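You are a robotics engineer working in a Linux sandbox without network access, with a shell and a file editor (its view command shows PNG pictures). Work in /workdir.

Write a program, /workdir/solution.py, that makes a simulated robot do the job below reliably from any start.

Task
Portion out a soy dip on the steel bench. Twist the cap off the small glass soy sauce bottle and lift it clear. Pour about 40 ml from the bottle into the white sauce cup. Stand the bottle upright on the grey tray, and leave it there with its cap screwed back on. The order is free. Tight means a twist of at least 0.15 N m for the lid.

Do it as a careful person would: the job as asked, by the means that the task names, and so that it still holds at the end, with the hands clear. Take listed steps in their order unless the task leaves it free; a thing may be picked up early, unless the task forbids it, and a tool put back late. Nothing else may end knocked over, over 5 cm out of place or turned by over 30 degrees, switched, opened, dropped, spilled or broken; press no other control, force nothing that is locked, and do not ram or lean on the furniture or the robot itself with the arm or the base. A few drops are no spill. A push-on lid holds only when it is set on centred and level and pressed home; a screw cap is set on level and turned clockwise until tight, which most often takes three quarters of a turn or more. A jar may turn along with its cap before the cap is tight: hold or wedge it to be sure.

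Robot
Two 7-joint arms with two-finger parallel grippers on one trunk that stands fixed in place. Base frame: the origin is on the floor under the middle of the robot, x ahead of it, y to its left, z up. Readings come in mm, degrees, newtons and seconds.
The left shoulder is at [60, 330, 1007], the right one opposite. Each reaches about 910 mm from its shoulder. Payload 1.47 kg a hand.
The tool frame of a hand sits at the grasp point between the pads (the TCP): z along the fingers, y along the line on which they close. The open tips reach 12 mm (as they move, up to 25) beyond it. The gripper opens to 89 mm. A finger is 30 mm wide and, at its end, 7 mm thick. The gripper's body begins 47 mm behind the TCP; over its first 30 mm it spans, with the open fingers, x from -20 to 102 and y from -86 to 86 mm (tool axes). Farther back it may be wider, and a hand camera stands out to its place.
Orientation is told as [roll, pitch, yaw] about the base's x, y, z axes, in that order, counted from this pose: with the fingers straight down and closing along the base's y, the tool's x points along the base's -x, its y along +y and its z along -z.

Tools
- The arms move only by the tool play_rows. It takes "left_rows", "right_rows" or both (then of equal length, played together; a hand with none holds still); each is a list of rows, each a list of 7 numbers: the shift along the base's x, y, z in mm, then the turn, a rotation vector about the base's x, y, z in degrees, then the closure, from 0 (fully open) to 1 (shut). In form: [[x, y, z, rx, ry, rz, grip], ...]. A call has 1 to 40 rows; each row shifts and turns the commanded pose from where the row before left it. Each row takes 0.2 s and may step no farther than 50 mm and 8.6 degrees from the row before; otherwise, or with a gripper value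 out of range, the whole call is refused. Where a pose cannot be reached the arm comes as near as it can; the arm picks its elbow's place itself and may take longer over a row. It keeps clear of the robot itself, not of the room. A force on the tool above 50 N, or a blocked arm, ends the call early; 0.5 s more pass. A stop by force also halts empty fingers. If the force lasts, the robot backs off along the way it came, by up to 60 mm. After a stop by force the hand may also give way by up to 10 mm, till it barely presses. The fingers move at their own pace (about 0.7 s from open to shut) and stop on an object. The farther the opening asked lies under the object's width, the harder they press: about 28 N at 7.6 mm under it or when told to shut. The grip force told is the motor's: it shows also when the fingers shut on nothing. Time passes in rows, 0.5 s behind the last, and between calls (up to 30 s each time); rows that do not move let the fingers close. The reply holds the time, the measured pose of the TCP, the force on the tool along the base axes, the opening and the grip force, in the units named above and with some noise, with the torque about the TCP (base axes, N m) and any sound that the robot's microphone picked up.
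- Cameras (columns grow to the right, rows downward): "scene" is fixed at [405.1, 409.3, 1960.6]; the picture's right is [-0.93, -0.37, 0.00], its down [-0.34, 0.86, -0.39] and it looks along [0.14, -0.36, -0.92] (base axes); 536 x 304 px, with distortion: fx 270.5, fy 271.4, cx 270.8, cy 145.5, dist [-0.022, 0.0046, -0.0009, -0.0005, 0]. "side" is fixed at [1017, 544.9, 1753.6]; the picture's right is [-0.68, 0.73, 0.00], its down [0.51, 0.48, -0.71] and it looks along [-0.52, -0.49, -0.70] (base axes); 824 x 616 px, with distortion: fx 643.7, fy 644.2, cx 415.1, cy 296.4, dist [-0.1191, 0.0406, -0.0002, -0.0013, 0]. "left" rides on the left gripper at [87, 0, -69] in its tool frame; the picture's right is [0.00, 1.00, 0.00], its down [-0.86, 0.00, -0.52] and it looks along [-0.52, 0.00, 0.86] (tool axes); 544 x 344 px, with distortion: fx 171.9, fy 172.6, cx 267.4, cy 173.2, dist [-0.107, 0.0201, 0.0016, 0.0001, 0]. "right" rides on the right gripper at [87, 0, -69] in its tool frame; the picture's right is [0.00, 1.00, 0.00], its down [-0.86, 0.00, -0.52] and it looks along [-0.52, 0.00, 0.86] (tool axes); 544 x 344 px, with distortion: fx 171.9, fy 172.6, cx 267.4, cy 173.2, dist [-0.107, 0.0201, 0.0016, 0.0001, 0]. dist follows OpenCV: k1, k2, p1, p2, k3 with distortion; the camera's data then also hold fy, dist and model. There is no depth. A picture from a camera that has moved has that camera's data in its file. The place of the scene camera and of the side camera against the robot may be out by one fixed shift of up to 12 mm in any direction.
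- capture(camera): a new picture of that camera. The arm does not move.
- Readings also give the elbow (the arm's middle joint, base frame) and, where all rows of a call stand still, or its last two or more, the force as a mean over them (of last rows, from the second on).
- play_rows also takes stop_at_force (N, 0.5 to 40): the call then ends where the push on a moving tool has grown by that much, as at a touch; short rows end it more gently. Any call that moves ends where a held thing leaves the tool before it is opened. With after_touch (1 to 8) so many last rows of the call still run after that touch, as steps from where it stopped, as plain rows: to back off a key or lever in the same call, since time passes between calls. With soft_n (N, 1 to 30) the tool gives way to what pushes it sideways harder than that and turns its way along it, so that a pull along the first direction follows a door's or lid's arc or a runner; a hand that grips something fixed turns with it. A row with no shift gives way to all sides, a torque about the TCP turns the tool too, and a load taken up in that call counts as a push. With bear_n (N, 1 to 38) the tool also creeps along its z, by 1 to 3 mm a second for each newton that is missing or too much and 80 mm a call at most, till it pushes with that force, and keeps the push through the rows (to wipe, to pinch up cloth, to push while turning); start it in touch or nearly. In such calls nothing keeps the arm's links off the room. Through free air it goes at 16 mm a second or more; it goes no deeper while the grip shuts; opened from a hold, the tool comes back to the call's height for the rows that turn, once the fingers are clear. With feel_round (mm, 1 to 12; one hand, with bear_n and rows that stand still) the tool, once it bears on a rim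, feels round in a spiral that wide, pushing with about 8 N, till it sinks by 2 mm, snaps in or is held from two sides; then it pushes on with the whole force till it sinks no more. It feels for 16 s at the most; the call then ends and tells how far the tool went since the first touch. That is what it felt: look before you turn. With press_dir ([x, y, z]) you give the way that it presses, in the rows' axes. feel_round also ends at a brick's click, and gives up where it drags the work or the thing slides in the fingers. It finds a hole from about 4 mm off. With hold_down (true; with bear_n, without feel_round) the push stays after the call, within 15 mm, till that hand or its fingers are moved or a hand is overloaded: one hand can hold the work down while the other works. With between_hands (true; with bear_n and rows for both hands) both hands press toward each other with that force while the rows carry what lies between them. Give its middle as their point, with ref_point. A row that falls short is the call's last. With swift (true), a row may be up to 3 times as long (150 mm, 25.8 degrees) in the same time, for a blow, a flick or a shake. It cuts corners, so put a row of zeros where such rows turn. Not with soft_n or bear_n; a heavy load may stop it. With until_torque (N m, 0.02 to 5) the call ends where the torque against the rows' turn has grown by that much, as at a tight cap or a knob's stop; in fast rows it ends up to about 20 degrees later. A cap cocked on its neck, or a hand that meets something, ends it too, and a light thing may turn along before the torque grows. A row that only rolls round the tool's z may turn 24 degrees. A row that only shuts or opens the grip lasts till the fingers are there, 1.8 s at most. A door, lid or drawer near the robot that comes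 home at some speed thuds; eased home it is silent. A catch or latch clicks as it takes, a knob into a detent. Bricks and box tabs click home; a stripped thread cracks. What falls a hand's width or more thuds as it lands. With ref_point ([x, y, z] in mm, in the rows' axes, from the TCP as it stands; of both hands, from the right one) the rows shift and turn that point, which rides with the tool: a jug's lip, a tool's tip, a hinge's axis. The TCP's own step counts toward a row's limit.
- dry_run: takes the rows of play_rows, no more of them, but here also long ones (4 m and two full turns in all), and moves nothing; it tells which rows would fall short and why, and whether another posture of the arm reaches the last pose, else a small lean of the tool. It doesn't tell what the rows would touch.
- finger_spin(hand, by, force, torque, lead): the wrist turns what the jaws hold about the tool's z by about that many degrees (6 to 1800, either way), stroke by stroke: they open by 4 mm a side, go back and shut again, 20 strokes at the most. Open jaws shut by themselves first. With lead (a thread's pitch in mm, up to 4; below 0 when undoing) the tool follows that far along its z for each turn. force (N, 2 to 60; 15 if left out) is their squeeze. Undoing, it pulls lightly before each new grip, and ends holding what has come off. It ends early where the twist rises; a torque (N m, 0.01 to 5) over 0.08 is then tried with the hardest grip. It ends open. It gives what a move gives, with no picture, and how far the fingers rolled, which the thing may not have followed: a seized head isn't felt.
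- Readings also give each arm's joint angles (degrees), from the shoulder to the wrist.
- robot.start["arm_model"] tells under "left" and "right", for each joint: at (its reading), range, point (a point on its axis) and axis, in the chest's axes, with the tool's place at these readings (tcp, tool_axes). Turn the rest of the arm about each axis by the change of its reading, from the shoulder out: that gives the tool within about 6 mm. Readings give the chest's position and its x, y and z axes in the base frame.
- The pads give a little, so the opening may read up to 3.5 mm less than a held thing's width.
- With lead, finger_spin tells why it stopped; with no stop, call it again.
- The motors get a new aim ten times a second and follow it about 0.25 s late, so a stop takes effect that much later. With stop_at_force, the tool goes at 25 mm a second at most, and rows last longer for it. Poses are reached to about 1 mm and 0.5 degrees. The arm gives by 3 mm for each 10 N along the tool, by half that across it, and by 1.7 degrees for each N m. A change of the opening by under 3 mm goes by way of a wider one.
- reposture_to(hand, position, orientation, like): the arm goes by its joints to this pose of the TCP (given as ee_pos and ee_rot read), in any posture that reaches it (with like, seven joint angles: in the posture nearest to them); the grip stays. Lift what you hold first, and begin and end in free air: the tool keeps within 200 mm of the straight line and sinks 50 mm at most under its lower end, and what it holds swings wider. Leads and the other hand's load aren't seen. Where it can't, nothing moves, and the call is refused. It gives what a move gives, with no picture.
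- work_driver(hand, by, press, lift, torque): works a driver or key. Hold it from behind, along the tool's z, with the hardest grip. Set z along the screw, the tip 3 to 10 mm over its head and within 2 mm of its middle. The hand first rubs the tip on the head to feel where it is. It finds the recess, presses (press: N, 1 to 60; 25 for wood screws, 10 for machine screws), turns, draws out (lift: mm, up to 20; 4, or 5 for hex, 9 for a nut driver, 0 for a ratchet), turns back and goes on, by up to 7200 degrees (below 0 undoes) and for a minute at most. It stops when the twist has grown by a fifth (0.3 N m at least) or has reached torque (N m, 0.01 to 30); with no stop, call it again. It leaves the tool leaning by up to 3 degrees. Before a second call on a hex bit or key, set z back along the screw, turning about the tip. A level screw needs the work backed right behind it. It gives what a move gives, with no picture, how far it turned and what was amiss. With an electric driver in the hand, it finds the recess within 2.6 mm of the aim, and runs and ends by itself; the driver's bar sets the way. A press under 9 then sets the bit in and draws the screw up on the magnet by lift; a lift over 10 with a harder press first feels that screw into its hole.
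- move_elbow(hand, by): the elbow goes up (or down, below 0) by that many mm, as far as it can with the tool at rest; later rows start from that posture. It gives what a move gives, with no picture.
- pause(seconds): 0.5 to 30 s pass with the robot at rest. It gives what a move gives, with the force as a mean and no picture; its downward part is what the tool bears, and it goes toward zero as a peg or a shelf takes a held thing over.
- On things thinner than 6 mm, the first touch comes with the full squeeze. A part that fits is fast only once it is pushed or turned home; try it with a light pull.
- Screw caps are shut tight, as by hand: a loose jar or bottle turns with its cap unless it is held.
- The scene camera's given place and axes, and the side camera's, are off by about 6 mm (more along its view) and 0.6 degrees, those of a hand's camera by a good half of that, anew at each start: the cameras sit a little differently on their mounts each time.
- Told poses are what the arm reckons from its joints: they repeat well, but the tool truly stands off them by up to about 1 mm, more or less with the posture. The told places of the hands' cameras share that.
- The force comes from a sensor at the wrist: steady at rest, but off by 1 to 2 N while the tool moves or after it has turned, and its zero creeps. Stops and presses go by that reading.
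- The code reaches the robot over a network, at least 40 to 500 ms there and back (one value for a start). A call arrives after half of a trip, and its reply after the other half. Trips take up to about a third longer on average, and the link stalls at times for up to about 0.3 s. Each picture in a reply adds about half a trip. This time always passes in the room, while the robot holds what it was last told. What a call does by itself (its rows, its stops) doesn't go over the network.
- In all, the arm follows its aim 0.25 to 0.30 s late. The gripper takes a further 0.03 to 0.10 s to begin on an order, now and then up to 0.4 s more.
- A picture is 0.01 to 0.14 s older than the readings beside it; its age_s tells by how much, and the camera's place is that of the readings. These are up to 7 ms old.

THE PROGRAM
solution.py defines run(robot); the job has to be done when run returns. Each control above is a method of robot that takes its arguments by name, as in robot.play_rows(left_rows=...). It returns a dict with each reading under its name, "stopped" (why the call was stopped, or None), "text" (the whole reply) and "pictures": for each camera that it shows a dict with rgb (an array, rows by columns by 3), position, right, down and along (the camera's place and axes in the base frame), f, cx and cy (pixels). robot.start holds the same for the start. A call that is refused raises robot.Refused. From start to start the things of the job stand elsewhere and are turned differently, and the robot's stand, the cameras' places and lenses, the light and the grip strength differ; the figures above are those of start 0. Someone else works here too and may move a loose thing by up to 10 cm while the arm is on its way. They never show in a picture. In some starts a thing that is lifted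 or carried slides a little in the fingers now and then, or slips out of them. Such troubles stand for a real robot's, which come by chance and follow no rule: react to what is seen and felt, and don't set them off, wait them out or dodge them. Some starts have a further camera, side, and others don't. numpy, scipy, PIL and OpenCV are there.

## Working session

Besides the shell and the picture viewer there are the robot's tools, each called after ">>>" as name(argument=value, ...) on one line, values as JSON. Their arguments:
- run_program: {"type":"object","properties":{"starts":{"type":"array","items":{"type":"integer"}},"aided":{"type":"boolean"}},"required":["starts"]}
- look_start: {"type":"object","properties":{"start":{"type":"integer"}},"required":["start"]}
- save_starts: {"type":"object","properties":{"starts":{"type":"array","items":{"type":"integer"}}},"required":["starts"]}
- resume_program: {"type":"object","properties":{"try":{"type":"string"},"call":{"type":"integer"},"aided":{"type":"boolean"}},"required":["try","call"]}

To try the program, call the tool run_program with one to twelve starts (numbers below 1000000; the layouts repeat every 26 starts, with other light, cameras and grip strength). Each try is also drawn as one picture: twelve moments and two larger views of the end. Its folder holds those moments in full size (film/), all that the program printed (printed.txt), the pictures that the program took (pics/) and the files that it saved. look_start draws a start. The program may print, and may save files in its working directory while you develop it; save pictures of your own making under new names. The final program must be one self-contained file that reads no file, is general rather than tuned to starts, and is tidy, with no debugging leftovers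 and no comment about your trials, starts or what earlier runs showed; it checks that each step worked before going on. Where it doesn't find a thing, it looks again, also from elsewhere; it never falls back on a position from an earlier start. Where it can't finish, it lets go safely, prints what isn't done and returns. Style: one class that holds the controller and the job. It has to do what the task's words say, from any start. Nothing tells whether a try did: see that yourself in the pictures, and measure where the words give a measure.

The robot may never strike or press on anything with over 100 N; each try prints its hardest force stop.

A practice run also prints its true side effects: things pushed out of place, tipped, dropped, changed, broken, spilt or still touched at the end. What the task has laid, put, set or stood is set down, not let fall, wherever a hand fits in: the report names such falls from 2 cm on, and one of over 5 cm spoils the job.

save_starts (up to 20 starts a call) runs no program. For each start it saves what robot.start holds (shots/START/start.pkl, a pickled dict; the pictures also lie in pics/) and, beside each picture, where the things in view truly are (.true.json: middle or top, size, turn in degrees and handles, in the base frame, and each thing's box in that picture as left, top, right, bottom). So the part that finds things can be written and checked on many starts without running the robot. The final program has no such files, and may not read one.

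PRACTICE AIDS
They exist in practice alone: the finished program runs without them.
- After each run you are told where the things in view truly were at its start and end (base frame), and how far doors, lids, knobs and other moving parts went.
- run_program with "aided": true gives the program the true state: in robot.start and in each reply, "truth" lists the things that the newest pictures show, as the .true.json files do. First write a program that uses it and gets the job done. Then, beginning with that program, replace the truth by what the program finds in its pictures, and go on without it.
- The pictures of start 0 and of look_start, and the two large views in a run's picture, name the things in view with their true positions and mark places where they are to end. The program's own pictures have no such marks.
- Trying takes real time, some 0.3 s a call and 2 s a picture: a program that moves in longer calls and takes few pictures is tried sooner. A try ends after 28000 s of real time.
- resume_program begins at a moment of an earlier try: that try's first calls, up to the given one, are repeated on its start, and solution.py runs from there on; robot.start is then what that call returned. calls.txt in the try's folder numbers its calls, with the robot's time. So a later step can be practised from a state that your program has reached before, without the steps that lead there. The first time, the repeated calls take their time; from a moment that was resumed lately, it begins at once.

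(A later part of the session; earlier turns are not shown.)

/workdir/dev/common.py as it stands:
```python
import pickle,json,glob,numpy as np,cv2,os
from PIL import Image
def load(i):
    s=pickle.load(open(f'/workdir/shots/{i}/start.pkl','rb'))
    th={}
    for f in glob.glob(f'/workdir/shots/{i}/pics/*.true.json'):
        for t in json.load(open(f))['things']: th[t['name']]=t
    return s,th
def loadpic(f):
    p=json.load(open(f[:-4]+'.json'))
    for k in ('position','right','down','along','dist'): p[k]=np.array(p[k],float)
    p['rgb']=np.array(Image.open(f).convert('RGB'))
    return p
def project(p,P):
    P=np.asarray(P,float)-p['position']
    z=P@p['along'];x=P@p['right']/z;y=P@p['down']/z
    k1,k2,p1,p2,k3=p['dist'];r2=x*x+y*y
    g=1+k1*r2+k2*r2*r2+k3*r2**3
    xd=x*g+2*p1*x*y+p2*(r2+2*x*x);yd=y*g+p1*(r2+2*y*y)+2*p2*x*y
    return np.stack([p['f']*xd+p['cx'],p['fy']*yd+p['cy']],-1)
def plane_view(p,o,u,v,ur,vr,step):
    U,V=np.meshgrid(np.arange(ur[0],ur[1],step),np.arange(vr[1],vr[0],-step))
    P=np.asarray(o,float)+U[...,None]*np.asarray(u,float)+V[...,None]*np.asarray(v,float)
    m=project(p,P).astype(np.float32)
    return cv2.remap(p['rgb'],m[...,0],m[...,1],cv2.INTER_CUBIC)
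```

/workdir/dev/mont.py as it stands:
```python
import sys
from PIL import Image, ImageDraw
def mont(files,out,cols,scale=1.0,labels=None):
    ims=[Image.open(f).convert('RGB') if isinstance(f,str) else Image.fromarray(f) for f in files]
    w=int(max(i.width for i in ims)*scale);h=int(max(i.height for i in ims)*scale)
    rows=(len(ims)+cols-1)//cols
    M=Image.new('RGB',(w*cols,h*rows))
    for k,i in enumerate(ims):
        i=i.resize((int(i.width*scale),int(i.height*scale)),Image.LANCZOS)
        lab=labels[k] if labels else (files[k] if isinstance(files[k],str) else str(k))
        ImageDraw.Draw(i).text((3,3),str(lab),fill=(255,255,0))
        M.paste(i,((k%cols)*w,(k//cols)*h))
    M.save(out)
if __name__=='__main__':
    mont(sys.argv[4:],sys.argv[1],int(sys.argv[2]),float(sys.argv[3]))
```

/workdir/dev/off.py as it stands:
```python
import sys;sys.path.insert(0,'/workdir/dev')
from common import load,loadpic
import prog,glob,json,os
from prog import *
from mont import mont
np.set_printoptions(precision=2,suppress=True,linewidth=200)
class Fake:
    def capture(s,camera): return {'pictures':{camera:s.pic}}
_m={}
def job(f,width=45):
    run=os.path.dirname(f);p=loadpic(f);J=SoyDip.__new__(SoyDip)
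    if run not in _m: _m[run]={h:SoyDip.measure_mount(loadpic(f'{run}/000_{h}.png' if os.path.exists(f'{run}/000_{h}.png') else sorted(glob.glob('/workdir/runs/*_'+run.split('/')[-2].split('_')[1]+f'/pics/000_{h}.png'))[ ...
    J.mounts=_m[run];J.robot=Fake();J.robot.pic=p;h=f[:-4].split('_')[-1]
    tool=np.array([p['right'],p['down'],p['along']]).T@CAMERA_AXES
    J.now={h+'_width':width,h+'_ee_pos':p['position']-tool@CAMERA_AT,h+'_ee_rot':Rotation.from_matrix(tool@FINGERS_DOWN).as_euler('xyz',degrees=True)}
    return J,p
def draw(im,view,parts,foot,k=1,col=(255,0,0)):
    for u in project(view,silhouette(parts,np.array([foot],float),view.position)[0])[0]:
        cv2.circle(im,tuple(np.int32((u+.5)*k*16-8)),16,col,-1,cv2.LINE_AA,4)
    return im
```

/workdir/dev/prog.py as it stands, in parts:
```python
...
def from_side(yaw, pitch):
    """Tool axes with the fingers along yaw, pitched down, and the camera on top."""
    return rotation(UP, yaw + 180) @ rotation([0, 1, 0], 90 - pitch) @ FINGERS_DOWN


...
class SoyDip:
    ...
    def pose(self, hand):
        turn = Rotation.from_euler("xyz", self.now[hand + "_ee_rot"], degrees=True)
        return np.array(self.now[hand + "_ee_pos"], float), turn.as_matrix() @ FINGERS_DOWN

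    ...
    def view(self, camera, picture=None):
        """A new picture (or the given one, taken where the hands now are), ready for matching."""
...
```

>>> run_program(starts=[5,6,7,8,9,10,11,14,16,20,23,24], aided=true)

```text
start 5: the program ran to its end; ended at 153 s after 126 calls; force stops 0; side effects: none; picture: runs/016_start5/film.png
truly, at the start (base frame, mm): soy sauce bottle middle [807.0, 118.0, 1031.0], turned -70.0 degrees; sauce cup middle [686.0, -153.0, 964.0], turned -171.0 degrees; service tray middle [676.0, 352.0, 950.0], turned -90.0 degrees
truly, at the end (base frame, mm): soy sauce bottle middle [617.0, 322.0, 1035.0], turned -50.0 degrees; sauce cup middle [686.0, -153.0, 964.0], turned -171.0 degrees; service tray middle [676.0, 352.0, 950.0], turned -90.0 degrees; lid middle [617.0, 322.0, 1121.0], turned 5.0 degrees; dish lid middle [875.0, 320.0, 987.0], turned -92.0 degrees; firm tofu block middle [875.0, 320.0, 957.0], turned -92.0 degrees; long dish middle [875.0, 320.0, 958.0], turned -92.0 degrees
truly, parts that move: kitchen scale tare button slides from 0 (shut) to 2 (open) mm: -0 at the start, -0 to -0 on the way, -0 at the end; food dial turns from -100 (shut) to 100 (open) degrees: -60 at the start, -60 to -60 on the way, -60 at the end; ultraviolet cabinet door turns from 0 (shut) to 110 (open) degrees: 0 at the start, 0 to 0 on the way, 0 at the end
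Done: about 43 ml poured.

start 6: the program ran to its end; ended at 154 s after 125 calls; force stops 0; side effects: none; picture: runs/016_start6/film.png
truly, at the start (base frame, mm): soy sauce bottle middle [612.0, -172.0, 1031.0], turned 39.0 degrees; sauce cup middle [698.0, -288.0, 964.0], turned 82.0 degrees; service tray middle [676.0, 302.0, 950.0], turned -90.0 degrees; lid middle [612.0, -172.0, 1117.0], turned 39.0 degrees
truly, at the end (base frame, mm): soy sauce bottle middle [608.0, 299.0, 1035.0], turned 44.0 degrees; sauce cup middle [698.0, -288.0, 964.0], turned 82.0 degrees; service tray middle [676.0, 302.0, 950.0], turned -90.0 degrees; lid middle [608.0, 299.0, 1121.0], turned 98.0 degrees; dish lid middle [875.0, 270.0, 987.0], turned -92.0 degrees; firm tofu block middle [875.0, 270.0, 957.0], turned -92.0 degrees; long dish middle [875.0, 270.0, 958.0], turned -92.0 degrees
Done: about 43 ml poured.

start 7: the program ran to its end; ended at 24 s after 13 calls; force stops 0; side effects: soy is still touched; soy/cap is still touched; picture: runs/016_start7/film.png
truly, at the start (base frame, mm): soy sauce bottle middle [786.0, -91.0, 1031.0], turned 122.0 degrees; sauce cup middle [575.0, -252.0, 964.0], turned -172.0 degrees; service tray middle [676.0, 252.0, 950.0], turned -90.0 degrees
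truly, at the end (base frame, mm): soy sauce bottle middle [784.0, -92.0, 1033.0], turned 118.0 degrees; sauce cup middle [575.0, -252.0, 964.0], turned -172.0 degrees; service tray middle [676.0, 252.0, 950.0], turned -90.0 degrees; lid middle [785.0, -91.0, 1119.0], turned 118.0 degrees; tongs middle [880.0, -135.0, 955.0], turned -87.0 degrees; dish lid middle [1000.0, -110.0, 987.0], turned -89.0 degrees; pumpkin slice middle [998.0, -110.0, 956.0], turned -89.0 degrees; long dish middle [1000.0, -110.0, 958.0], turned -89.0 degrees; corn cob piece middle [874.0, -357.0, 957.0], turned -90.0 degrees; dish lid middle [875.0, 220.0, 987.0], turned -92.0 degrees; firm tofu block middle [875.0, 220.0, 957.0], turned -92.0 degrees; corn cob piece middle [944.0, -378.0, 957.0], turned -16.0 degrees; long dish middle [875.0, 220.0, 958.0], turned -92.0 degrees; corn cob piece middle [888.0, -408.0, 957.0], turned -53.0 degrees; corn pan middle [910.0, -405.0, 965.0], turned -90.0 degrees; long dish middle [995.0, 230.0, 958.0], turned -88.0 degrees
Traceback (most recent call last):
  File "solution.py", line 699, in run
    try: SoyDip(SPY).run()
         ~~~~~~~~~~~~~~~^^
  File "solution.py", line 646, in run
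    self.lift_bottle()
    ~~~~~~~~~~~~~~~~^^
  File "solution.py", line 494, in lift_bottle
    self.require(self.holds_bottle(), "the bottle slipped out")
    ~~~~~~~~~~~~^^^^^^^^^^^^^^^^^^^^^^^^^^^^^^^^^^^^^^^^^^^^^^^
  File "solution.py", line 316, in require
    raise RuntimeError(trouble)
RuntimeError: the bottle slipped out

start 8: the program ran to its end; ended at 153 s after 125 calls; force stops 0; side effects: none; picture: runs/016_start8/film.png
truly, at the start (base frame, mm): soy sauce bottle middle [727.0, -14.0, 1031.0], turned 63.0 degrees; sauce cup middle [647.0, -168.0, 964.0], turned 180.0 degrees; service tray middle [638.0, 305.0, 950.0], turned -88.0 degrees; lid middle [727.0, -14.0, 1117.0], turned 63.0 degrees
truly, at the end (base frame, mm): soy sauce bottle middle [611.0, 301.0, 1035.0], turned 53.0 degrees; sauce cup middle [648.0, -160.0, 964.0], turned -156.0 degrees; service tray middle [638.0, 305.0, 950.0], turned -88.0 degrees; lid middle [611.0, 301.0, 1121.0], turned 109.0 degrees; dish lid middle [875.0, 220.0, 987.0], turned -92.0 degrees; firm tofu block middle [875.0, 220.0, 957.0], turned -92.0 degrees; long dish middle [875.0, 220.0, 958.0], turned -92.0 degrees
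truly, parts that move: kitchen scale tare button slides from 0 (shut) to 2 (open) mm: -0 at the start, -0 to -0 on the way, -0 at the end
Done: about 47 ml poured.

start 9: the program ran to its end; ended at 52 s after 40 calls; force stops 0; side effects: soy is still touched; soy/cap is still touched; picture: runs/016_start9/film.png
truly, at the start (base frame, mm): soy sauce bottle middle [797.0, -4.0, 1031.0], turned -11.0 degrees; sauce cup middle [672.0, -296.0, 964.0], turned -121.0 degrees; service tray middle [653.0, 246.0, 950.0], turned 94.0 degrees
truly, at the end (base frame, mm): soy sauce bottle middle [606.0, 265.0, 1040.0], turned 20.0 degrees; sauce cup middle [672.0, -296.0, 964.0], turned -121.0 degrees; service tray middle [653.0, 246.0, 950.0], turned 94.0 degrees; lid middle [567.0, 385.0, 1182.0], turned -22.0 degrees; dish lid middle [875.0, 270.0, 987.0], turned -92.0 degrees; firm tofu block middle [875.0, 270.0, 957.0], turned -92.0 degrees; long dish middle [875.0, 270.0, 958.0], turned -92.0 degrees; long dish middle [995.0, 280.0, 958.0], turned -88.0 degrees
Traceback (most recent call last):
  File "solution.py", line 699, in run
    try: SoyDip(SPY).run()
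         ~~~~~~~~~~~~~~~^^
  File "solution.py", line 649, in run
    self.lift_bottle()
    ~~~~~~~~~~~~~~~~^^
  File "solution.py", line 494, in lift_bottle
    self.require(self.holds_bottle(), "the bottle slipped out")
    ~~~~~~~~~~~~^^^^^^^^^^^^^^^^^^^^^^^^^^^^^^^^^^^^^^^^^^^^^^^
  File "solution.py", line 316, in require
    raise RuntimeError(trouble)
RuntimeError: the bottle slipped out

start 10: the program ran to its end; ended at 21 s after 18 calls; force stops 0; side effects: soy tipped; soy is still touched; tray is still touched; picture: runs/016_start10/film.png
truly, at the start (base frame, mm): soy sauce bottle middle [571.0, 27.0, 1031.0], turned -20.0 degrees; sauce cup middle [647.0, -313.0, 964.0], turned 82.0 degrees; service tray middle [676.0, 302.0, 950.0], turned -90.0 degrees; lid middle [571.0, 27.0, 1117.0], turned -20.0 degrees
truly, at the end (base frame, mm): soy sauce bottle middle [606.0, 292.0, 1131.0], turned -31.0 degrees; sauce cup middle [647.0, -313.0, 964.0], turned 82.0 degrees; service tray middle [680.0, 308.0, 950.0], turned -90.0 degrees; lid middle [583.0, 237.0, 1193.0], turned -31.0 degrees; dish lid middle [875.0, 270.0, 987.0], turned -92.0 degrees; firm tofu block middle [875.0, 270.0, 957.0], turned -92.0 degrees; long dish middle [875.0, 270.0, 958.0], turned -92.0 degrees; long dish middle [995.0, 280.0, 958.0], turned -88.0 degrees
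d_bottle
    self.move("right", self.over_spot(CARRY_HEIGHT), self.over_spot(25), step=20)
    ~~~~~~~~~^^^^^^^^^^^^^^^^^^^^^^^^^^^^^^^^^^^^^^^^^^^^^^^^^^^^^^^^^^^^^^^^^^^^
  File "solution.py", line 265, in move
    return self.play(hand, steps, **options)
           ~~~~~~~~~^^^^^^^^^^^^^^^^^^^^^^^^
  File "solution.py", line 255, in play
    raise RuntimeError(f"the {hand} hand did not get there ({self.now['stopped']})")
RuntimeError: the right hand did not get there (stopped in row 9 (right hand): the arm was blocked (hand on something outside); the commanded pose is now the measured one)

start 11: the program ran to its end; ended at 174 s after 118 calls; force stops 0; side effects: none; picture: runs/016_start11/film.png
truly, at the start (base frame, mm): soy sauce bottle middle [770.0, -114.0, 1031.0], turned -101.0 degrees; sauce cup middle [641.0, -192.0, 964.0], turned -7.0 degrees; service tray middle [676.0, 252.0, 950.0], turned -90.0 degrees
truly, at the end (base frame, mm): soy sauce bottle middle [609.0, 276.0, 1035.0], turned -102.0 degrees; sauce cup middle [641.0, -192.0, 964.0], turned -7.0 degrees; service tray middle [676.0, 252.0, 950.0], turned -90.0 degrees; lid middle [609.0, 276.0, 1121.0], turned -47.0 degrees; dish lid middle [875.0, 220.0, 987.0], turned -92.0 degrees; firm tofu block middle [875.0, 220.0, 957.0], turned -92.0 degrees; long dish middle [875.0, 220.0, 958.0], turned -92.0 degrees
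truly, parts that move: ultraviolet cabinet start key slides from 0 (shut) to 3 (open) mm: -0 at the start, -0 to -0 on the way, -0 at the end
Done: about 41 ml poured.

start 14: the program ran to its end; ended at 171 s after 125 calls; force stops 0; side effects: none; picture: runs/016_start14/film.png
truly, at the start (base frame, mm): soy sauce bottle middle [775.0, -42.0, 1031.0], turned -27.0 degrees; sauce cup middle [609.0, -117.0, 964.0], turned 171.0 degrees; service tray middle [676.0, 302.0, 950.0], turned -90.0 degrees
truly, at the end (base frame, mm): soy sauce bottle middle [610.0, 299.0, 1035.0], turned -12.0 degrees; sauce cup middle [609.0, -117.0, 964.0], turned 171.0 degrees; service tray middle [676.0, 302.0, 950.0], turned -90.0 degrees; lid middle [610.0, 299.0, 1121.0], turned 41.0 degrees; dish lid middle [875.0, 270.0, 987.0], turned -92.0 degrees; firm tofu block middle [875.0, 270.0, 957.0], turned -92.0 degrees; long dish middle [875.0, 270.0, 958.0], turned -92.0 degrees
truly, parts that move: ultraviolet cabinet start key slides from 0 (shut) to 3 (open) mm: -0 at the start, -0 to -0 on the way, -0 at the end
Done: about 44 ml poured.

start 16: the program ran to its end; ended at 150 s after 121 calls; force stops 0; side effects: none; picture: runs/016_start16/film.png
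truly, at the start (base frame, mm): soy sauce bottle middle [747.0, -45.0, 1031.0], turned 65.0 degrees; sauce cup middle [605.0, -439.0, 964.0], turned -74.0 degrees; service tray middle [676.0, 252.0, 950.0], turned -90.0 degrees; lid middle [747.0, -45.0, 1117.0], turned 65.0 degrees
truly, at the end (base frame, mm): soy sauce bottle middle [610.0, 276.0, 1035.0], turned 82.0 degrees; sauce cup middle [605.0, -439.0, 964.0], turned -74.0 degrees; service tray middle [676.0, 252.0, 950.0], turned -90.0 degrees; lid middle [610.0, 276.0, 1121.0], turned 126.0 degrees; dish lid middle [875.0, 220.0, 987.0], turned -92.0 degrees; firm tofu block middle [875.0, 220.0, 957.0], turned -92.0 degrees; long dish middle [875.0, 220.0, 958.0], turned -92.0 degrees
Done: about 41 ml poured.

start 20: the program ran to its end; ended at 182 s after 118 calls; force stops 0; side effects: none; picture: runs/016_start20/film.png
truly, at the start (base frame, mm): soy sauce bottle middle [546.0, -194.0, 1031.0], turned 57.0 degrees; sauce cup middle [775.0, -95.0, 964.0], turned 173.0 degrees; service tray middle [658.0, 297.0, 950.0], turned -87.0 degrees; lid middle [546.0, -194.0, 1117.0], turned 57.0 degrees
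truly, at the end (base frame, mm): soy sauce bottle middle [611.0, 298.0, 1035.0], turned 54.0 degrees; sauce cup middle [775.0, -95.0, 964.0], turned 173.0 degrees; service tray middle [658.0, 297.0, 950.0], turned -87.0 degrees; lid middle [611.0, 298.0, 1121.0], turned 108.0 degrees; dish lid middle [875.0, 270.0, 987.0], turned -92.0 degrees; firm tofu block middle [875.0, 270.0, 957.0], turned -92.0 degrees; long dish middle [875.0, 270.0, 958.0], turned -92.0 degrees
Done: about 40 ml poured.

start 23: the program ran to its end; ended at 156 s after 127 calls; force stops 0; side effects: none; picture: runs/016_start23/film.png
truly, at the start (base frame, mm): soy sauce bottle middle [803.0, -203.0, 1031.0], turned -24.0 degrees; sauce cup middle [589.0, -124.0, 964.0], turned -64.0 degrees; service tray middle [676.0, 302.0, 950.0], turned -90.0 degrees
truly, at the end (base frame, mm): soy sauce bottle middle [610.0, 295.0, 1035.0], turned -6.0 degrees; sauce cup middle [589.0, -124.0, 964.0], turned -64.0 degrees; service tray middle [676.0, 302.0, 950.0], turned -90.0 degrees; lid middle [610.0, 295.0, 1121.0], turned 46.0 degrees; dish lid middle [875.0, 270.0, 987.0], turned -92.0 degrees; firm tofu block middle [875.0, 270.0, 957.0], turned -92.0 degrees; long dish middle [875.0, 270.0, 958.0], turned -92.0 degrees
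Done: about 41 ml poured.

start 24: the program ran to its end; ended at 152 s after 125 calls; force stops 0; side effects: none; picture: runs/016_start24/film.png
truly, at the start (base frame, mm): soy sauce bottle middle [722.0, 56.0, 1031.0], turned -66.0 degrees; sauce cup middle [570.0, 34.0, 964.0], turned 71.0 degrees; service tray middle [676.0, 302.0, 950.0], turned -90.0 degrees
truly, at the end (base frame, mm): soy sauce bottle middle [609.0, 300.0, 1035.0], turned -66.0 degrees; sauce cup middle [570.0, 34.0, 964.0], turned 71.0 degrees; service tray middle [676.0, 302.0, 950.0], turned -90.0 degrees; lid middle [609.0, 300.0, 1121.0], turned -10.0 degrees; dish lid middle [875.0, 270.0, 987.0], turned -92.0 degrees; firm tofu block middle [875.0, 270.0, 957.0], turned -92.0 degrees; long dish middle [875.0, 270.0, 958.0], turned -92.0 degrees
truly, parts that move: kitchen scale tare button slides from 0 (shut) to 2 (open) mm: -0 at the start, -0 to -0 on the way, -0 at the end
Done: about 38 ml poured.
```

```bash
cd /workdir; cat > dev/lg.sh <<'E'
#!/bin/sh
# lg.sh run first last : compact log lines
awk -v a=$2 -v b=$3 '/^#/{n=substr($1,2)+0} n>=a&&n<=b' /workdir/runs/$1/log.txt | grep -v "climb\| cap [lrs]\|< tip\|paus" | sed -E "s/\{'stop_at_force': ([0-9.]+)\}/S\1/; s/ +/ /g; s/cpu [0-9.]+//; s/, /,/g; s/play //" | if [ -z "$4" ]; then sed -E 's/q \[[^]]*\]//; s/sau\[[^ ]*//'; else cat; fi
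E
chmod +x dev/lg.sh; dev/lg.sh 016_start7 11 13; echo; dev/lg.sh 016_start9 11 40; echo; dev/lg.sh 016_start10 11 40
```

```text
#11 19.1 r 4 [784.4,-93.8,1025.0]  F [0.2,0.2,-0.2] Tz 0.02 w 88.8 88.8 0.0 soy[786,-91,1031]y122t0  lid[786,-91,1117]y122t0 
#12 21.3 r 1 [784.2,-93.8,1024.9]  F [0.23,0.26,-0.38] Tz 0.01 w 88.8 45.6 27.5 soy[785,-90,1032]y122t0  lid[785,-90,1118]y122t0 
 < take_bottle None  
#13 23.6 r 4 [784.0,-93.8,1094.5]  F [0.0,0.2,-0.4] Tz 0.01 w 88.8 21.6 28.2 soy[784,-92,1033]y118t1  lid[785,-91,1119]y118t1 

#11 13.9 r 5 [797.2,-6.3,1024.7]  F [0.5,0.6,0.5] Tz -0.03 w 88.8 88.8 0.1 soy[797,-4,1031]y-11t0  lid[797,-4,1117]y-11t0 
#12 15.7 r 1 [797.0,-6.1,1024.5]  F [0.28,0.65,0.24] Tz -0.04 w 88.8 45.1 27.9 soy[798,-5,1032]y-12t0  lid[798,-5,1118]y-12t0 
 < take_bottle None  
#13 17.1 r 4 [796.7,-6.4,1095.1]  F [0.6,0.5,-2.4] Tz -0.01 w 88.8 45.1 27.9 soy[798,-5,1102]y-12t0  lid[798,-5,1188]y-12t0 
 < see_ring [ 799.3 -3.5 1174.2]  [83.2 10. -4. 83.2 1.1]
#15 20.4 r 12 [606.9,263.2,1098.0]  F [0.1,0.3,-2.0] Tz -0.02 w 88.8 45.1 27.8 soy[607,264,1104]y12t0  lid[607,264,1190]y12t0 
 < find_tray None  (array([650.,240.,4.]),array([608. ,267.1,944. ]))
 < see_ring [ 608.6 266.9 1175.9]  [84.4 10. -4. 84.4 1.3]
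#18 22.2 r 4 [606.3,263.9,1055.3]  F [0.4,0.9,-1.9] Tz 0.0 w 88.8 45.1 27.7 soy[606,265,1061]y12t0  lid[607,265,1147]y12t0 
 < see_ring [ 608. 267.5 1131.2]  [86.4 10. -1. 86.4 1.4]
#20 25.9 r 16 S2.5 [606.3,263.7,1029.4]  F [-0.2,-0.3,0.0] Tz -0.02 w 88.8 45.1 27.3 soy[606,265,1036]y12t0  lid[606,265,1122]y12t0 ['STOP 14 (right hand): FORCE']
#21 26.7 r 1 S20 [606.3,263.7,1029.4]  F [0.08,0.09,-0.03] Tz 0.01 w 88.8 45.1 27.3 soy[606,265,1036]y12t0  lid[606,265,1122]y12t0 
#22 27.7 r 1 [606.3,263.7,1029.4]  F [0.07,0.03,0.0] Tz 0.0 w 88.8 58.0 0.0 soy[606,265,1035]y12t0  lid[606,265,1121]y12t0 
 < see_ring [ 607.9 267.4 1107.3]  [84.4 10. -4. 84.4 1.2]
#24 29.0 r 2 [606.6,263.4,1023.7]  F [0.2,0.3,0.4] Tz 0.01 w 88.8 58.0 0.0 soy[606,265,1035]y12t0  lid[606,265,1121]y12t0 
#25 30.7 r 1 [606.7,263.2,1024.0]  F [0.09,-0.03,1.33] Tz -0.07 w 88.8 45.1 27.6 soy[607,265,1036]y12t0  lid[607,264,1122]y12t0 
 < stand_bottle None  
 < see_ring [ 607.9 266.7 1106.3]  [80.4 5. 1. 80.4 1. ]
#27 33.4 l 5 [607.7,266.7,1178.0]  F [0.1,0.0,-0.2] Tz 0.0 w 42.8 45.1 0.0 soy[606,265,1036]y12t0  lid[606,265,1122]y12t0 
#28 35.6 l 4 [608.2,266.6,1177.6]  F [0.1,0.0,0.1] Tz -0.03 w 42.8 45.1 0.1 soy[606,265,1036]y12t0  lid[607,265,1122]y12t0 
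#30 37.2 l 4 [608.4,266.6,1177.8]  F [0.0,0.1,0.0] Tz 0.0 w 42.8 45.1 0.1 soy[606,265,1036]y12t0  lid[606,265,1122]y12t0 
#32 38.6 l 3 [607.3,264.8,1138.8]  F [-0.2,-0.4,0.3] Tz 0.0 w 42.8 45.1 0.2 soy[606,265,1036]y12t0  lid[606,265,1122]y12t0 
 < take_cap None  [ 607.3 265. 1138.5]
#33 39.9 l 1 [607.3,264.8,1138.5]  F [0.02,0.39,0.22] Tz 0.0 w 27.2 45.1 27.9 soy[606,265,1036]y12t0  lid[607,265,1122]y12t0 
#34 41.3 l 4 [607.1,265.0,1138.7]  F [0.1,0.7,0.1] Tz -0.13 w 27.2 45.1 28.2 soy[606,265,1036]y12t0  lid[606,264,1122]y32t0 
#35 45.1 l 16 [607.3,265.2,1141.9]  F [-0.1,-0.2,-0.3] Tz -0.01 w 27.2 45.1 27.9 soy[607,265,1036]y12t0  lid[607,265,1125]y-22t0 
#36 47.4 l 8 S4 [607.4,264.8,1162.2]  F [0.3,0.2,-0.3] Tz -0.02 w 27.2 45.1 28.2 soy[607,265,1036]y12t0  lid[607,265,1145]y-22t0 
#37 48.6 l 3 [606.9,264.5,1180.6]  F [-0.1,0.1,-0.2] Tz -0.01 w 27.2 45.1 27.8 soy[607,265,1036]y12t0  lid[606,265,1164]y-22t0 
#39 50.4 l 5 [567.1,384.4,1198.8]  F [0.1,0.3,-0.2] Tz 0.0 w 27.2 45.1 28.1 soy[607,265,1036]y12t0  lid[566,385,1182]y-22t0 
 < uncap None  
#40 52.3 r 4 [605.9,263.5,1093.0]  F [-0.1,0.3,-2.4] Tz -0.04 w 27.2 23.2 28.5 soy[606,265,1040]y20t0  lid[567,385,1182]y-22t0 

#11 12.1 r 4 [569.1,25.5,1025.0]  F [1.0,-0.2,0.2] Tz 0.16 w 88.9 88.9 0.1 soy[571,27,1031]y-20t0  lid[571,27,1117]y-20t0 
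#12 14.0 r 1 [569.2,25.8,1024.9]  F [0.9,-0.18,0.46] Tz 0.13 w 88.9 44.7 28.6 soy[570,27,1032]y-20t0  lid[570,27,1118]y-20t0 
 < take_bottle None  
#13 15.4 r 4 [569.0,25.5,1094.8]  F [0.9,-0.2,-2.2] Tz 0.15 w 88.9 44.7 28.1 soy[570,27,1102]y-20t0  lid[570,27,1188]y-20t0 
 < see_ring [ 570. 29.3 1170.3]  [86.8 10. 3. 86.8 1. ]
#15 18.3 r 10 [608.3,296.5,1101.4]  F [0.6,-0.2,-2.0] Tz 0.12 w 88.9 43.9 26.3 soy[609,297,1108]y-35t0  lid[609,297,1194]y-35t0 
 < find_tray None  (array([680.,300.,0.]),array([610.,300.,944.]))
 < see_ring [ 620.5 328. 1136.2]  [116.6 -30.3 30. 127.6 1.1]
#18 21.2 r 9 [607.4,295.1,1125.5]  F [0.9,-0.3,-2.2] Tz 0.14 w 88.9 43.9 26.6 soy[606,292,1131]y-31t43  lid[583,237,1193]y-31t43 ['the right wrist leant on something,up to 58 N','hardest press of base,trunk or arm so far: 57 N','stops so far: 1','STOP 9 (right hand): the arm was blocked (hand on something outside)']
```

```bash
cd /workdir && grep -n "^#" runs/016_start8/log.txt | grep -v " cap " | sed -E 's/^[0-9]+:(#[0-9]+ [0-9.]+ . ....) .*(F \[[^]]*\]).*(w [0-9.]+ [0-9.]+).*(soy\[[^]]*\][^ ]*).*(sau\[[^]]*\][^ ]*).*/\1 \2 \3 \4 \5/' | awk '{k=$(NF-2)$(NF-1)$NF; if(k!=p) {print q; print}; p=k; q=$0}' | tail -8; grep "< tip" runs/016_start8/log.txt; echo; dev/lg.sh 016_start16 103 121; python3 dev/mont.py v/m3.png 3 1.0 $(ls runs/016_start10/pics/*_right.png | tail -2)  $(ls runs/016_start1[0]/pics/*_left.png | tail -1)
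```

```text
#1 1.9 l repo F [0.4, -0.2, 0.0] w 88.8 88.8 soy[727, -14, 1031]y63t0 sau[647, -168, 964]y180t0
#7 10.2 r play F [0.3, 0.9, 0.6] w 88.8 88.8 soy[727, -14, 1031]y63t0 sau[647, -168, 964]y180t0
#9 11.5 r play F [0.7, -0.1, 1.9] w 88.8 88.8 soy[727, -14, 1031]y63t0 sau[646, -157, 970]y180t13
#9 11.5 r play F [0.7, -0.1, 1.9] w 88.8 88.8 soy[727, -14, 1031]y63t0 sau[646, -157, 970]y180t13
#11 13.2 r play F [0.2, 0.8, 0.5] w 88.8 88.8 soy[727, -14, 1031]y63t0 sau[648, -160, 964]y-156t0
  < tip None cpu 0.0 [35. 68.  7.  0.]
  < tip None cpu 0.0 [68.  77.   1.6  0. ]
  < tip None cpu 0.0 [77.  79.5  1.6 -2.3]
  < tip None cpu 0.0 [79.5 82.   1.6  0.6]
  < tip None cpu 0.0 [82.  84.5  1.6 -1.3]
  < tip None cpu 0.0 [84.5 86.5  1.6 16.3]
  < tip None cpu 0.0 [86.5 87.   1.6 33.5]
  < tip None cpu 0.0 [87.  75.   5.  45.5]
  < tip None cpu 0.0 [75.  35.   7.  46.6]
  < tip None cpu 0.0 [35.   0.   7.  46.6]

 < see_ring [ 610.8 279. 1106.1]  [80.4 5. -2. 80.4 1.4]
#104 124.0 r 1 [609.4,275.3,1023.9]  F [-0.1,0.1,-0.1] Tz -0.03 w 27.2 57.5 0.0 soy[609,276,1035]y82t0  lid[569,397,1181]y38t0 
#105 125.6 r 1 [609.4,274.7,1022.6]  F [-0.06,0.08,-0.24] Tz -0.03 w 27.2 44.0 27.6 soy[610,276,1036]y82t0  lid[569,397,1181]y38t0 
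 < stand_bottle None  
#106 127.5 l 6 [611.0,277.2,1180.7]  F [0.0,0.5,0.2] Tz 0.01 w 27.2 44.0 28.5 soy[610,277,1036]y82t0  lid[610,277,1164]y38t0 
#107 128.3 l 1 [610.8,276.7,1180.8]  F [0.04,0.32,0.26] Tz 0.03 w 27.2 44.0 27.7 soy[610,276,1036]y82t0  lid[610,277,1164]y38t0 
#109 129.6 l 2 [610.4,276.4,1167.1]  F [0.0,0.3,0.2] Tz 0.01 w 27.2 44.0 27.9 soy[610,277,1036]y82t0  lid[610,277,1150]y38t0 
#110 133.3 l 17 S3 [610.6,276.2,1141.7]  F [-0.5,-0.1,0.4] Tz 0.01 w 27.2 44.0 28.0 soy[609,277,1036]y82t0  lid[610,276,1125]y38t0 ['STOP 15 (left hand): FORCE']
#111 136.9 l 15 {'until_torque': 0.2} [610.3,276.5,1139.2]  F [0.2,2.5,2.3] Tz -0.02 w 27.2 44.0 27.7 soy[610,276,1036]y82t0  lid[610,276,1122]y173t0 
#112 139.1 l 17 {'until_torque': 0.18} [610.7,276.5,1138.8]  F [-1.3,0.5,0.4] Tz -0.18 w 27.2 44.0 28.1 soy[610,276,1036]y82t0  lid[610,276,1122]y138t0 ['STOP 7 (left hand): the torque grew by the amount asked']
#113 139.9 l 1 [610.8,276.8,1138.7]  F [-0.9,-0.6,0.2] Tz 0.24 w 27.2 44.0 28.1 soy[610,276,1036]y82t0  lid[610,276,1122]y133t0 
#114 140.8 l 1 [611.0,276.6,1138.4]  F [-0.6,-1.0,0.2] Tz 0.24 w 27.2 44.0 27.8 soy[610,276,1036]y82t0  lid[610,276,1122]y128t0 
#115 141.7 l 1 [611.2,276.8,1138.3]  F [0.0,-0.5,-0.1] Tz 0.63 w 27.2 44.0 28.0 soy[610,276,1036]y81t0  lid[610,276,1122]y125t0 
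 < recap None  
#116 142.7 l 1 [610.7,276.2,1138.5]  F [-0.95,-0.74,0.18] Tz 0.0 w 42.4 44.0 0.0 soy[610,276,1036]y82t0  lid[610,276,1122]y126t0 
#117 145.0 l 8 [470.2,340.1,1269.4]  F [-0.9,-0.6,-0.1] Tz 0.02 w 42.4 44.0 0.1 soy[610,276,1036]y82t0  lid[610,276,1122]y126t0 
#118 146.2 r 1 [610.0,274.3,1022.1]  F [-0.28,0.27,-0.04] Tz -0.04 w 42.4 88.8 0.0 soy[610,276,1035]y82t0  lid[610,276,1121]y126t0 
#119 147.8 r 4 [572.4,181.5,1031.2]  F [-0.1,0.3,0.1] Tz -0.04 w 42.4 88.8 0.1 soy[610,276,1035]y82t0  lid[610,276,1121]y126t0 
 < sight [611.1 278.7 944. ]  
#121 149.6 r 4 [565.5,163.3,1182.5]  F [-0.3,0.2,-0.4] Tz -0.05 w 42.4 88.8 0.1 soy[610,276,1035]y82t0  lid[610,276,1121]y126t0 
 < withdraw None  
```

View /workdir/v/m3.png

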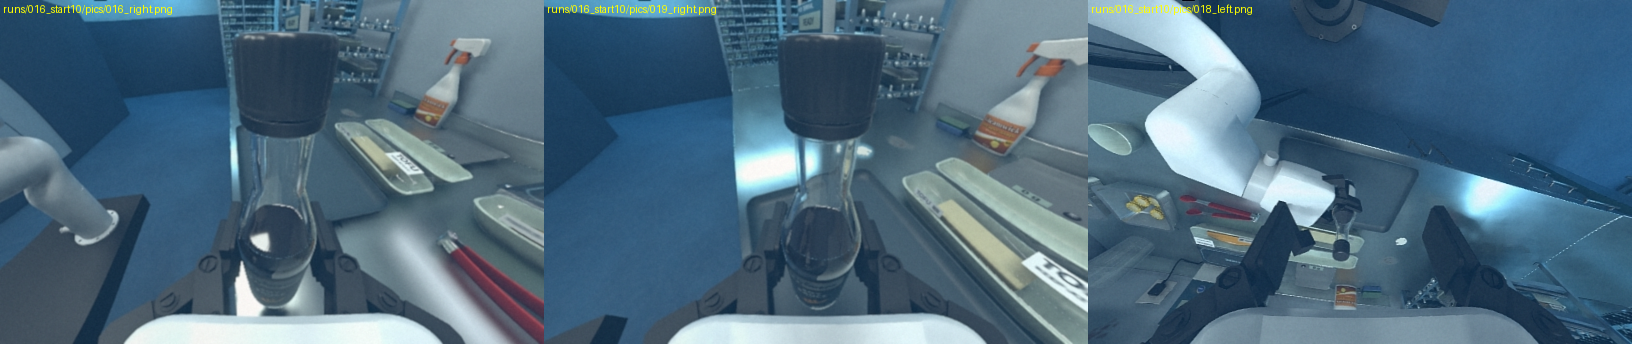

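```bash
cd /workdir
cat > dev/chk.py <<'E'
import re,sys,glob,numpy as np
for d in sys.argv[1:]:
    L=open(d+'/log.txt').read().split('< take_bottle')[0].split('\n')
    B=[re.search(r'soy\[([^]]*)\]',l).group(1) for l in L if 'soy[' in l];C=[re.search(r'sau\[([^]]*)\]',l).group(1) for l in L if 'sau[' in l]
    P=[np.array(re.search(r'play \d+ +\[([^]]*)\]',l).group(1).split(),float) for l in L if ' r play' in l]
    d_=P[-1]-P[-4];yaw=np.arctan2(d_[1],d_[0]);b=np.array(eval(B[-1]));c=np.array(eval(C[0]))-b
    print(d,list(dict.fromkeys(B))[:3],'yaw %.0f along %.0f across %.0f'%(np.degrees(yaw),c[0]*np.cos(yaw)+c[1]*np.sin(yaw),-c[0]*np.sin(yaw)+c[1]*np.cos(yaw)),[np.round(np.array(re.search(r'\[([^]]*)\]',l).group(1).split(),float)[:2]-np.array(eval(B[-3]))[:2],1).tolist() for l in L if '< sight [' in l])
E
python3 dev/chk.py runs/010_* runs/016_*; ls runs/016_start8/film runs/016_start8/pics | tr '\n' ' ' | sed 's/[0-9a-z_]*.json//g'
```

```text
runs/016_start8/film: 00_0s.png 01_10s.png 02_28s.png 03_39s.png 04_50s.png 05_67s.png 06_77s.png 07_93s.png 08_104s.png 09_118s.png 10_140s.png 11_153s.png  runs/016_start8/pics:  000_left.png  000_right.png  000_scene.png  000_side.png  003_left.png  004_right.png  007_right.png  010_right.png  012_right.png  017_right.png  019_left.png  020_right.png  023_right.png  028_right.png  031_right.png  035_left.png  037_left.png  046_left.png  050_right.png  053_right.png  054_right.png  117_right.png  121_left.png  122_right.png  124_right.png  129_right.png  135_left.png  149_right.png Traceback (most recent call last):
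  File "/workdir/dev/chk.py", line 5, in <module>
    P=[np.array(re.search(r'play \d+ +\[([^]]*)\]',l).group(1).split(),float) for l in L if ' r play' in l]
       ~~~~~~~~^^^^^^^^^^^^^^^^^^^^^^^^^^^^^^^^^^^^^^^^^^^^^^^^^^^^^^^^^^^^^^
ValueError: could not convert string to float: '523.7,'
```

```bash
cd /workdir && sed -i "s/l).group(1).split(),float) for l in L if ' r play'/l).group(1).split(','),float) for l in L if ' r play'/" dev/chk.py; python3 dev/chk.py runs/010_* runs/016_* | cut -c6-; python3 - <<'E'
import cv2,numpy as np
a=cv2.imread('runs/016_start8/pics/019_left.png');b=cv2.imread('runs/013_start2/pics/203_side.png');c=cv2.imread('runs/016_start8/pics/035_left.png');d=cv2.imread('runs/016_start8/pics/037_left.png')
r=lambda x:cv2.resize(x,(760,480),interpolation=cv2.INTER_CUBIC)
cv2.imwrite('v/m3.png',np.vstack([np.hstack([r(a[60:260,20:336]),r(b[100:300,170:486])]),np.hstack([r(c),r(d)])]))
E
```

```text
010_start1 ['558, -10, 1031', '557, -10, 1032'] yaw 73 along -83 across -108 [[0.3, 1.1], [-0.5, 1.4], [0.0, 1.3]]
010_start2 ['795, -56, 1031'] yaw 69 along -213 across 55 [[0.5, 1.9], [-0.2, -0.6], [0.7, 2.0]]
010_start3 ['736, 25, 1031', '736, 25, 1032'] yaw 58 along -131 across -117 [[-0.7, -0.7], [0.6, -0.5], [0.0, -1.0]]
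010_start4 ['652, 14, 1031', '651, 14, 1032'] yaw 66 along -121 across -107 [[-1.2, 0.9], [-1.5, 1.0], [-0.6, 1.7]]
016_start10 ['571, 27, 1031', '570, 27, 1032'] yaw 80 along -322 across -134 [[-0.6, -1.3], [-0.8, 2.1], [-1.1, 2.1]]
016_start11 ['770, -114, 1031'] yaw 68 along -121 across 90 [[-0.8, 4.0], [0.1, 4.7], [1.5, 5.2]]
016_start14 ['775, -42, 1031', '774, -42, 1032'] yaw 61 along -145 across 109 [[-0.9, -0.5], [-0.5, -0.7], [0.1, 0.5]]
016_start16 ['747, -45, 1031'] yaw 61 along -413 across -67 [[0.1, -1.7], [0.1, -1.3], [1.7, 1.7]]
016_start20 ['546, -194, 1031'] yaw 67 along 180 across -173 [[-0.6, 1.8], [-0.1, 1.5], [0.7, 2.8]]
016_start23 ['803, -203, 1031'] yaw 48 along -83 across 213 [[1.4, 1.0], [2.5, 2.9], [2.1, 2.8]]
016_start24 ['722, 56, 1031', '721, 56, 1032'] yaw 67 along -78 across 131 [[-0.1, 0.6], [0.1, 2.9], [0.1, 1.4]]
016_start5 ['807, 118, 1031', '805, 120, 1031'] yaw 50 along -285 across -85 [[-1.0, 1.1], [-1.4, 0.9], [-3.4, -1.6]]
016_start6 ['612, -172, 1031', '611, -172, 1032'] yaw 64 along -66 across -129 [[0.2, 1.2], [0.5, 2.2], [1.0, 2.2]]
016_start7 ['786, -91, 1031', '785, -90, 1032'] yaw 65 along -236 across 121 [[-0.1, 1.0], [-0.7, 0.3], [-0.3, 1.4]]
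016_start8 ['727, -14, 1031', '728, -14, 1032'] yaw 77 along -168 across 46 [[-0.1, -3.3], [1.5, 1.3], [0.4, -0.9]]
016_start9 ['797, -4, 1031', '798, -5, 1032'] yaw 46 along -298 across -110 [[-1.9, -3.1], [-2.3, -3.3], [2.4, 0.6]]
```

View /workdir/v/m3.png

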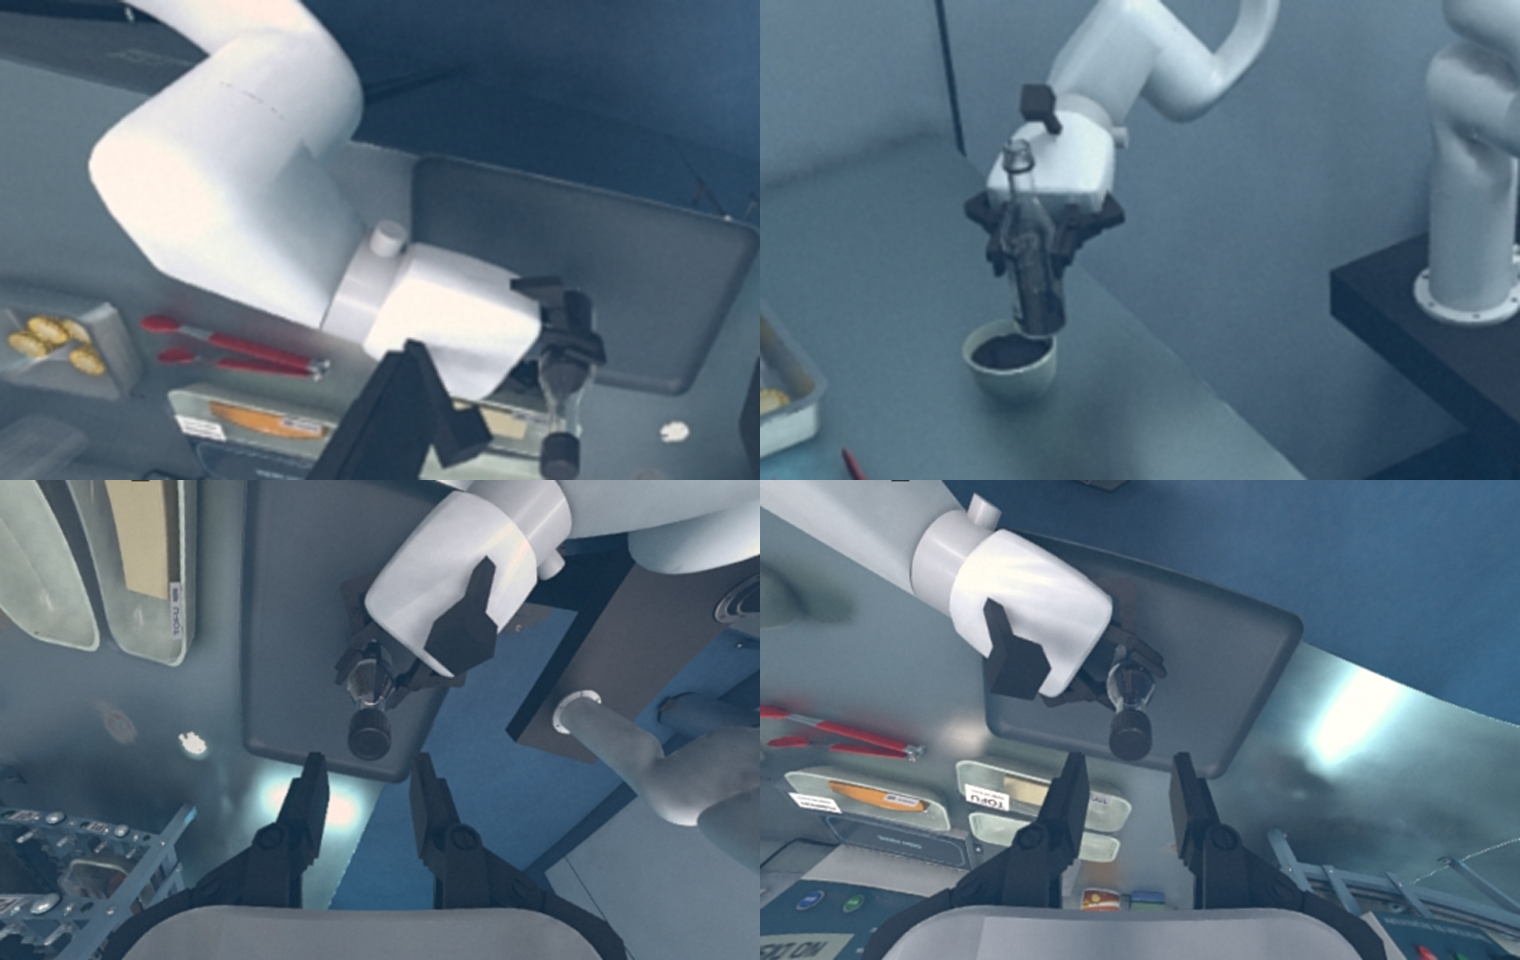

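```bash
cd /workdir && grep -E "^#(15|25) " runs/016_start8/log.txt | cut -c1-60; cat > dev/tri.py <<'E'
from off import *
def ray(f,u):
    J,p=job(f);v=J.view('left')
    K=np.array([[v.focal[0],0,v.centre[0]],[0,v.focal[1],v.centre[1]],[0,0,1]])
    x=cv2.undistortPointsIter(np.float64([[u]]),K,v.dist,None,None,(3,50,1e-6))[0,0];d=np.r_[x,1]@v.axes
    return v.position,d/np.linalg.norm(d)
def tool(f):
    J,p=job(f);return J.pose('right')
R='/workdir/runs/016_start8/pics/'
A=np.zeros((3,3));b=np.zeros(3);L=[]
for f,u,g in(('019_left',(20+390/760*316,60+235/480*200),'020_right'),('035_left',(556/760*544,(570-480)/480*344),'031_right'),('037_left',((988-760)/760*544,(501-480)/480*344),'031_right')):
    o,d=ray(R+f+'.png',u);P,X=tool(R+g+'.png');o=(o-P)@X;d=d@X;M=np.eye(3)-np.outer(d,d);A+=M;b+=M@o;L.append((o,M))
x=np.linalg.solve(A,b);print(x,[np.linalg.norm(M@(x-o)) for o,M in L]);print(from_side(0,0))
E
cd dev; python3 tri.py
```

```text
#15 20.1 r play 12  [609.8, 295.9, 1100.0] q [  48   41   -2
#25 30.9 r play 1  [609.0, 296.5, 1023.7] q [  46   45   -1 
[   5.24  -51.59 -161.03] [np.float64(0.7730710450266007), np.float64(1.0344146320644845), np.float64(1.6420011118510827)]
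[[ 0. -0.  1.]
 [-0. -1. -0.]
 [ 1.  0. -0.]]
```

```bash
cd /workdir && dev/lg.sh 016_start8 2 12 q | cut -c1-210;  python3 dev/mont.py v/m3.png 3 1.0 runs/016_start8/pics/0{07,10,12}_right.png; cat runs/016_start8/pics/012_right.json | tr -d ' \n' | cut -c1-400
```

```text
#2 4.7 r repo 0 {'hand': 'right'} [520.1,-180.5,1239.6] q [ 19 -21 -8 108 21 59 -39] F [1.4,0.3,-0.1] Tz -0.01 w 88.8 88.8 0.0 soy[727,-14,1031]y63t0 sau[647,-168,964]y180t0 lid[727,-14,1117]y63t0 
 < find_tray None  (array([640.,300.,0.]),array([610.,300.,944.]))
 < scan [725. -19. 940.]  
 < scan [ 648. -166. 940.]  
#5 8.3 r 6 [699.3,-130.8,1177.3] q [ 14 25 -22 76 80 81 -97] F [0.4,0.5,1.4] Tz -0.05 w 88.8 88.8 0.0 soy[727,-14,1031]y63t0 sau[647,-168,964]y180t0 lid[727,-14,1117]y63t0 
 < sight [726.9 -17.3 940. ]  
#7 10.2 r 4 [701.8,-130.0,1044.9] q [ 10 30 -16 91 93 81 -119] F [0.3,0.9,0.6] Tz -0.1 w 88.8 88.8 0.1 soy[727,-14,1031]y63t0 sau[647,-168,964]y180t0 lid[727,-14,1117]y63t0 
 < sight [728.5 -12.7 940. ]  
#9 11.5 r 2 [715.8,-71.7,1024.4] q [ 13 35 -13 87 95 75 -119] F [0.7,-0.1,1.9] Tz -0.03 w 88.8 88.8 0.1 soy[727,-14,1031]y63t0 sau[646,-157,970]y180t13 lid[727,-14,1117]y63t0 
 < sight [727.4 -14.9 940. ]  
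#11 13.2 r 4 [726.5,-18.7,1024.4] q [ 17 38 -11 81 97 70 -117] F [0.2,0.8,0.5] Tz -0.1 w 88.8 88.8 0.0 soy[727,-14,1031]y63t0 sau[648,-160,964]y-156t0 lid[727,-14,1117]y63t0 
#12 15.2 r 1 [726.6,-18.7,1024.9] q [ 17 38 -10 81 97 70 -117] F [0.02,0.67,0.71] Tz -0.09 w 88.8 44.0 27.8 soy[728,-14,1032]y63t0 sau[648,-160,964]y-156t0 lid[728,-14,1118]y63t0 
 < take_bottle None  
{"position":[703.7,-123.6,1121.2],"right":[0.9761,-0.2171,-0.0014],"down":[-0.144,-0.643,-0.7522],"along":[0.1624,0.7344,-0.659],"f":171.9,"cx":267.4,"cy":173.2,"fy":172.6,"dist":[-0.107,0.0201,0.0016,0.0001,0],"model":"radial","age_s":0.082}
```

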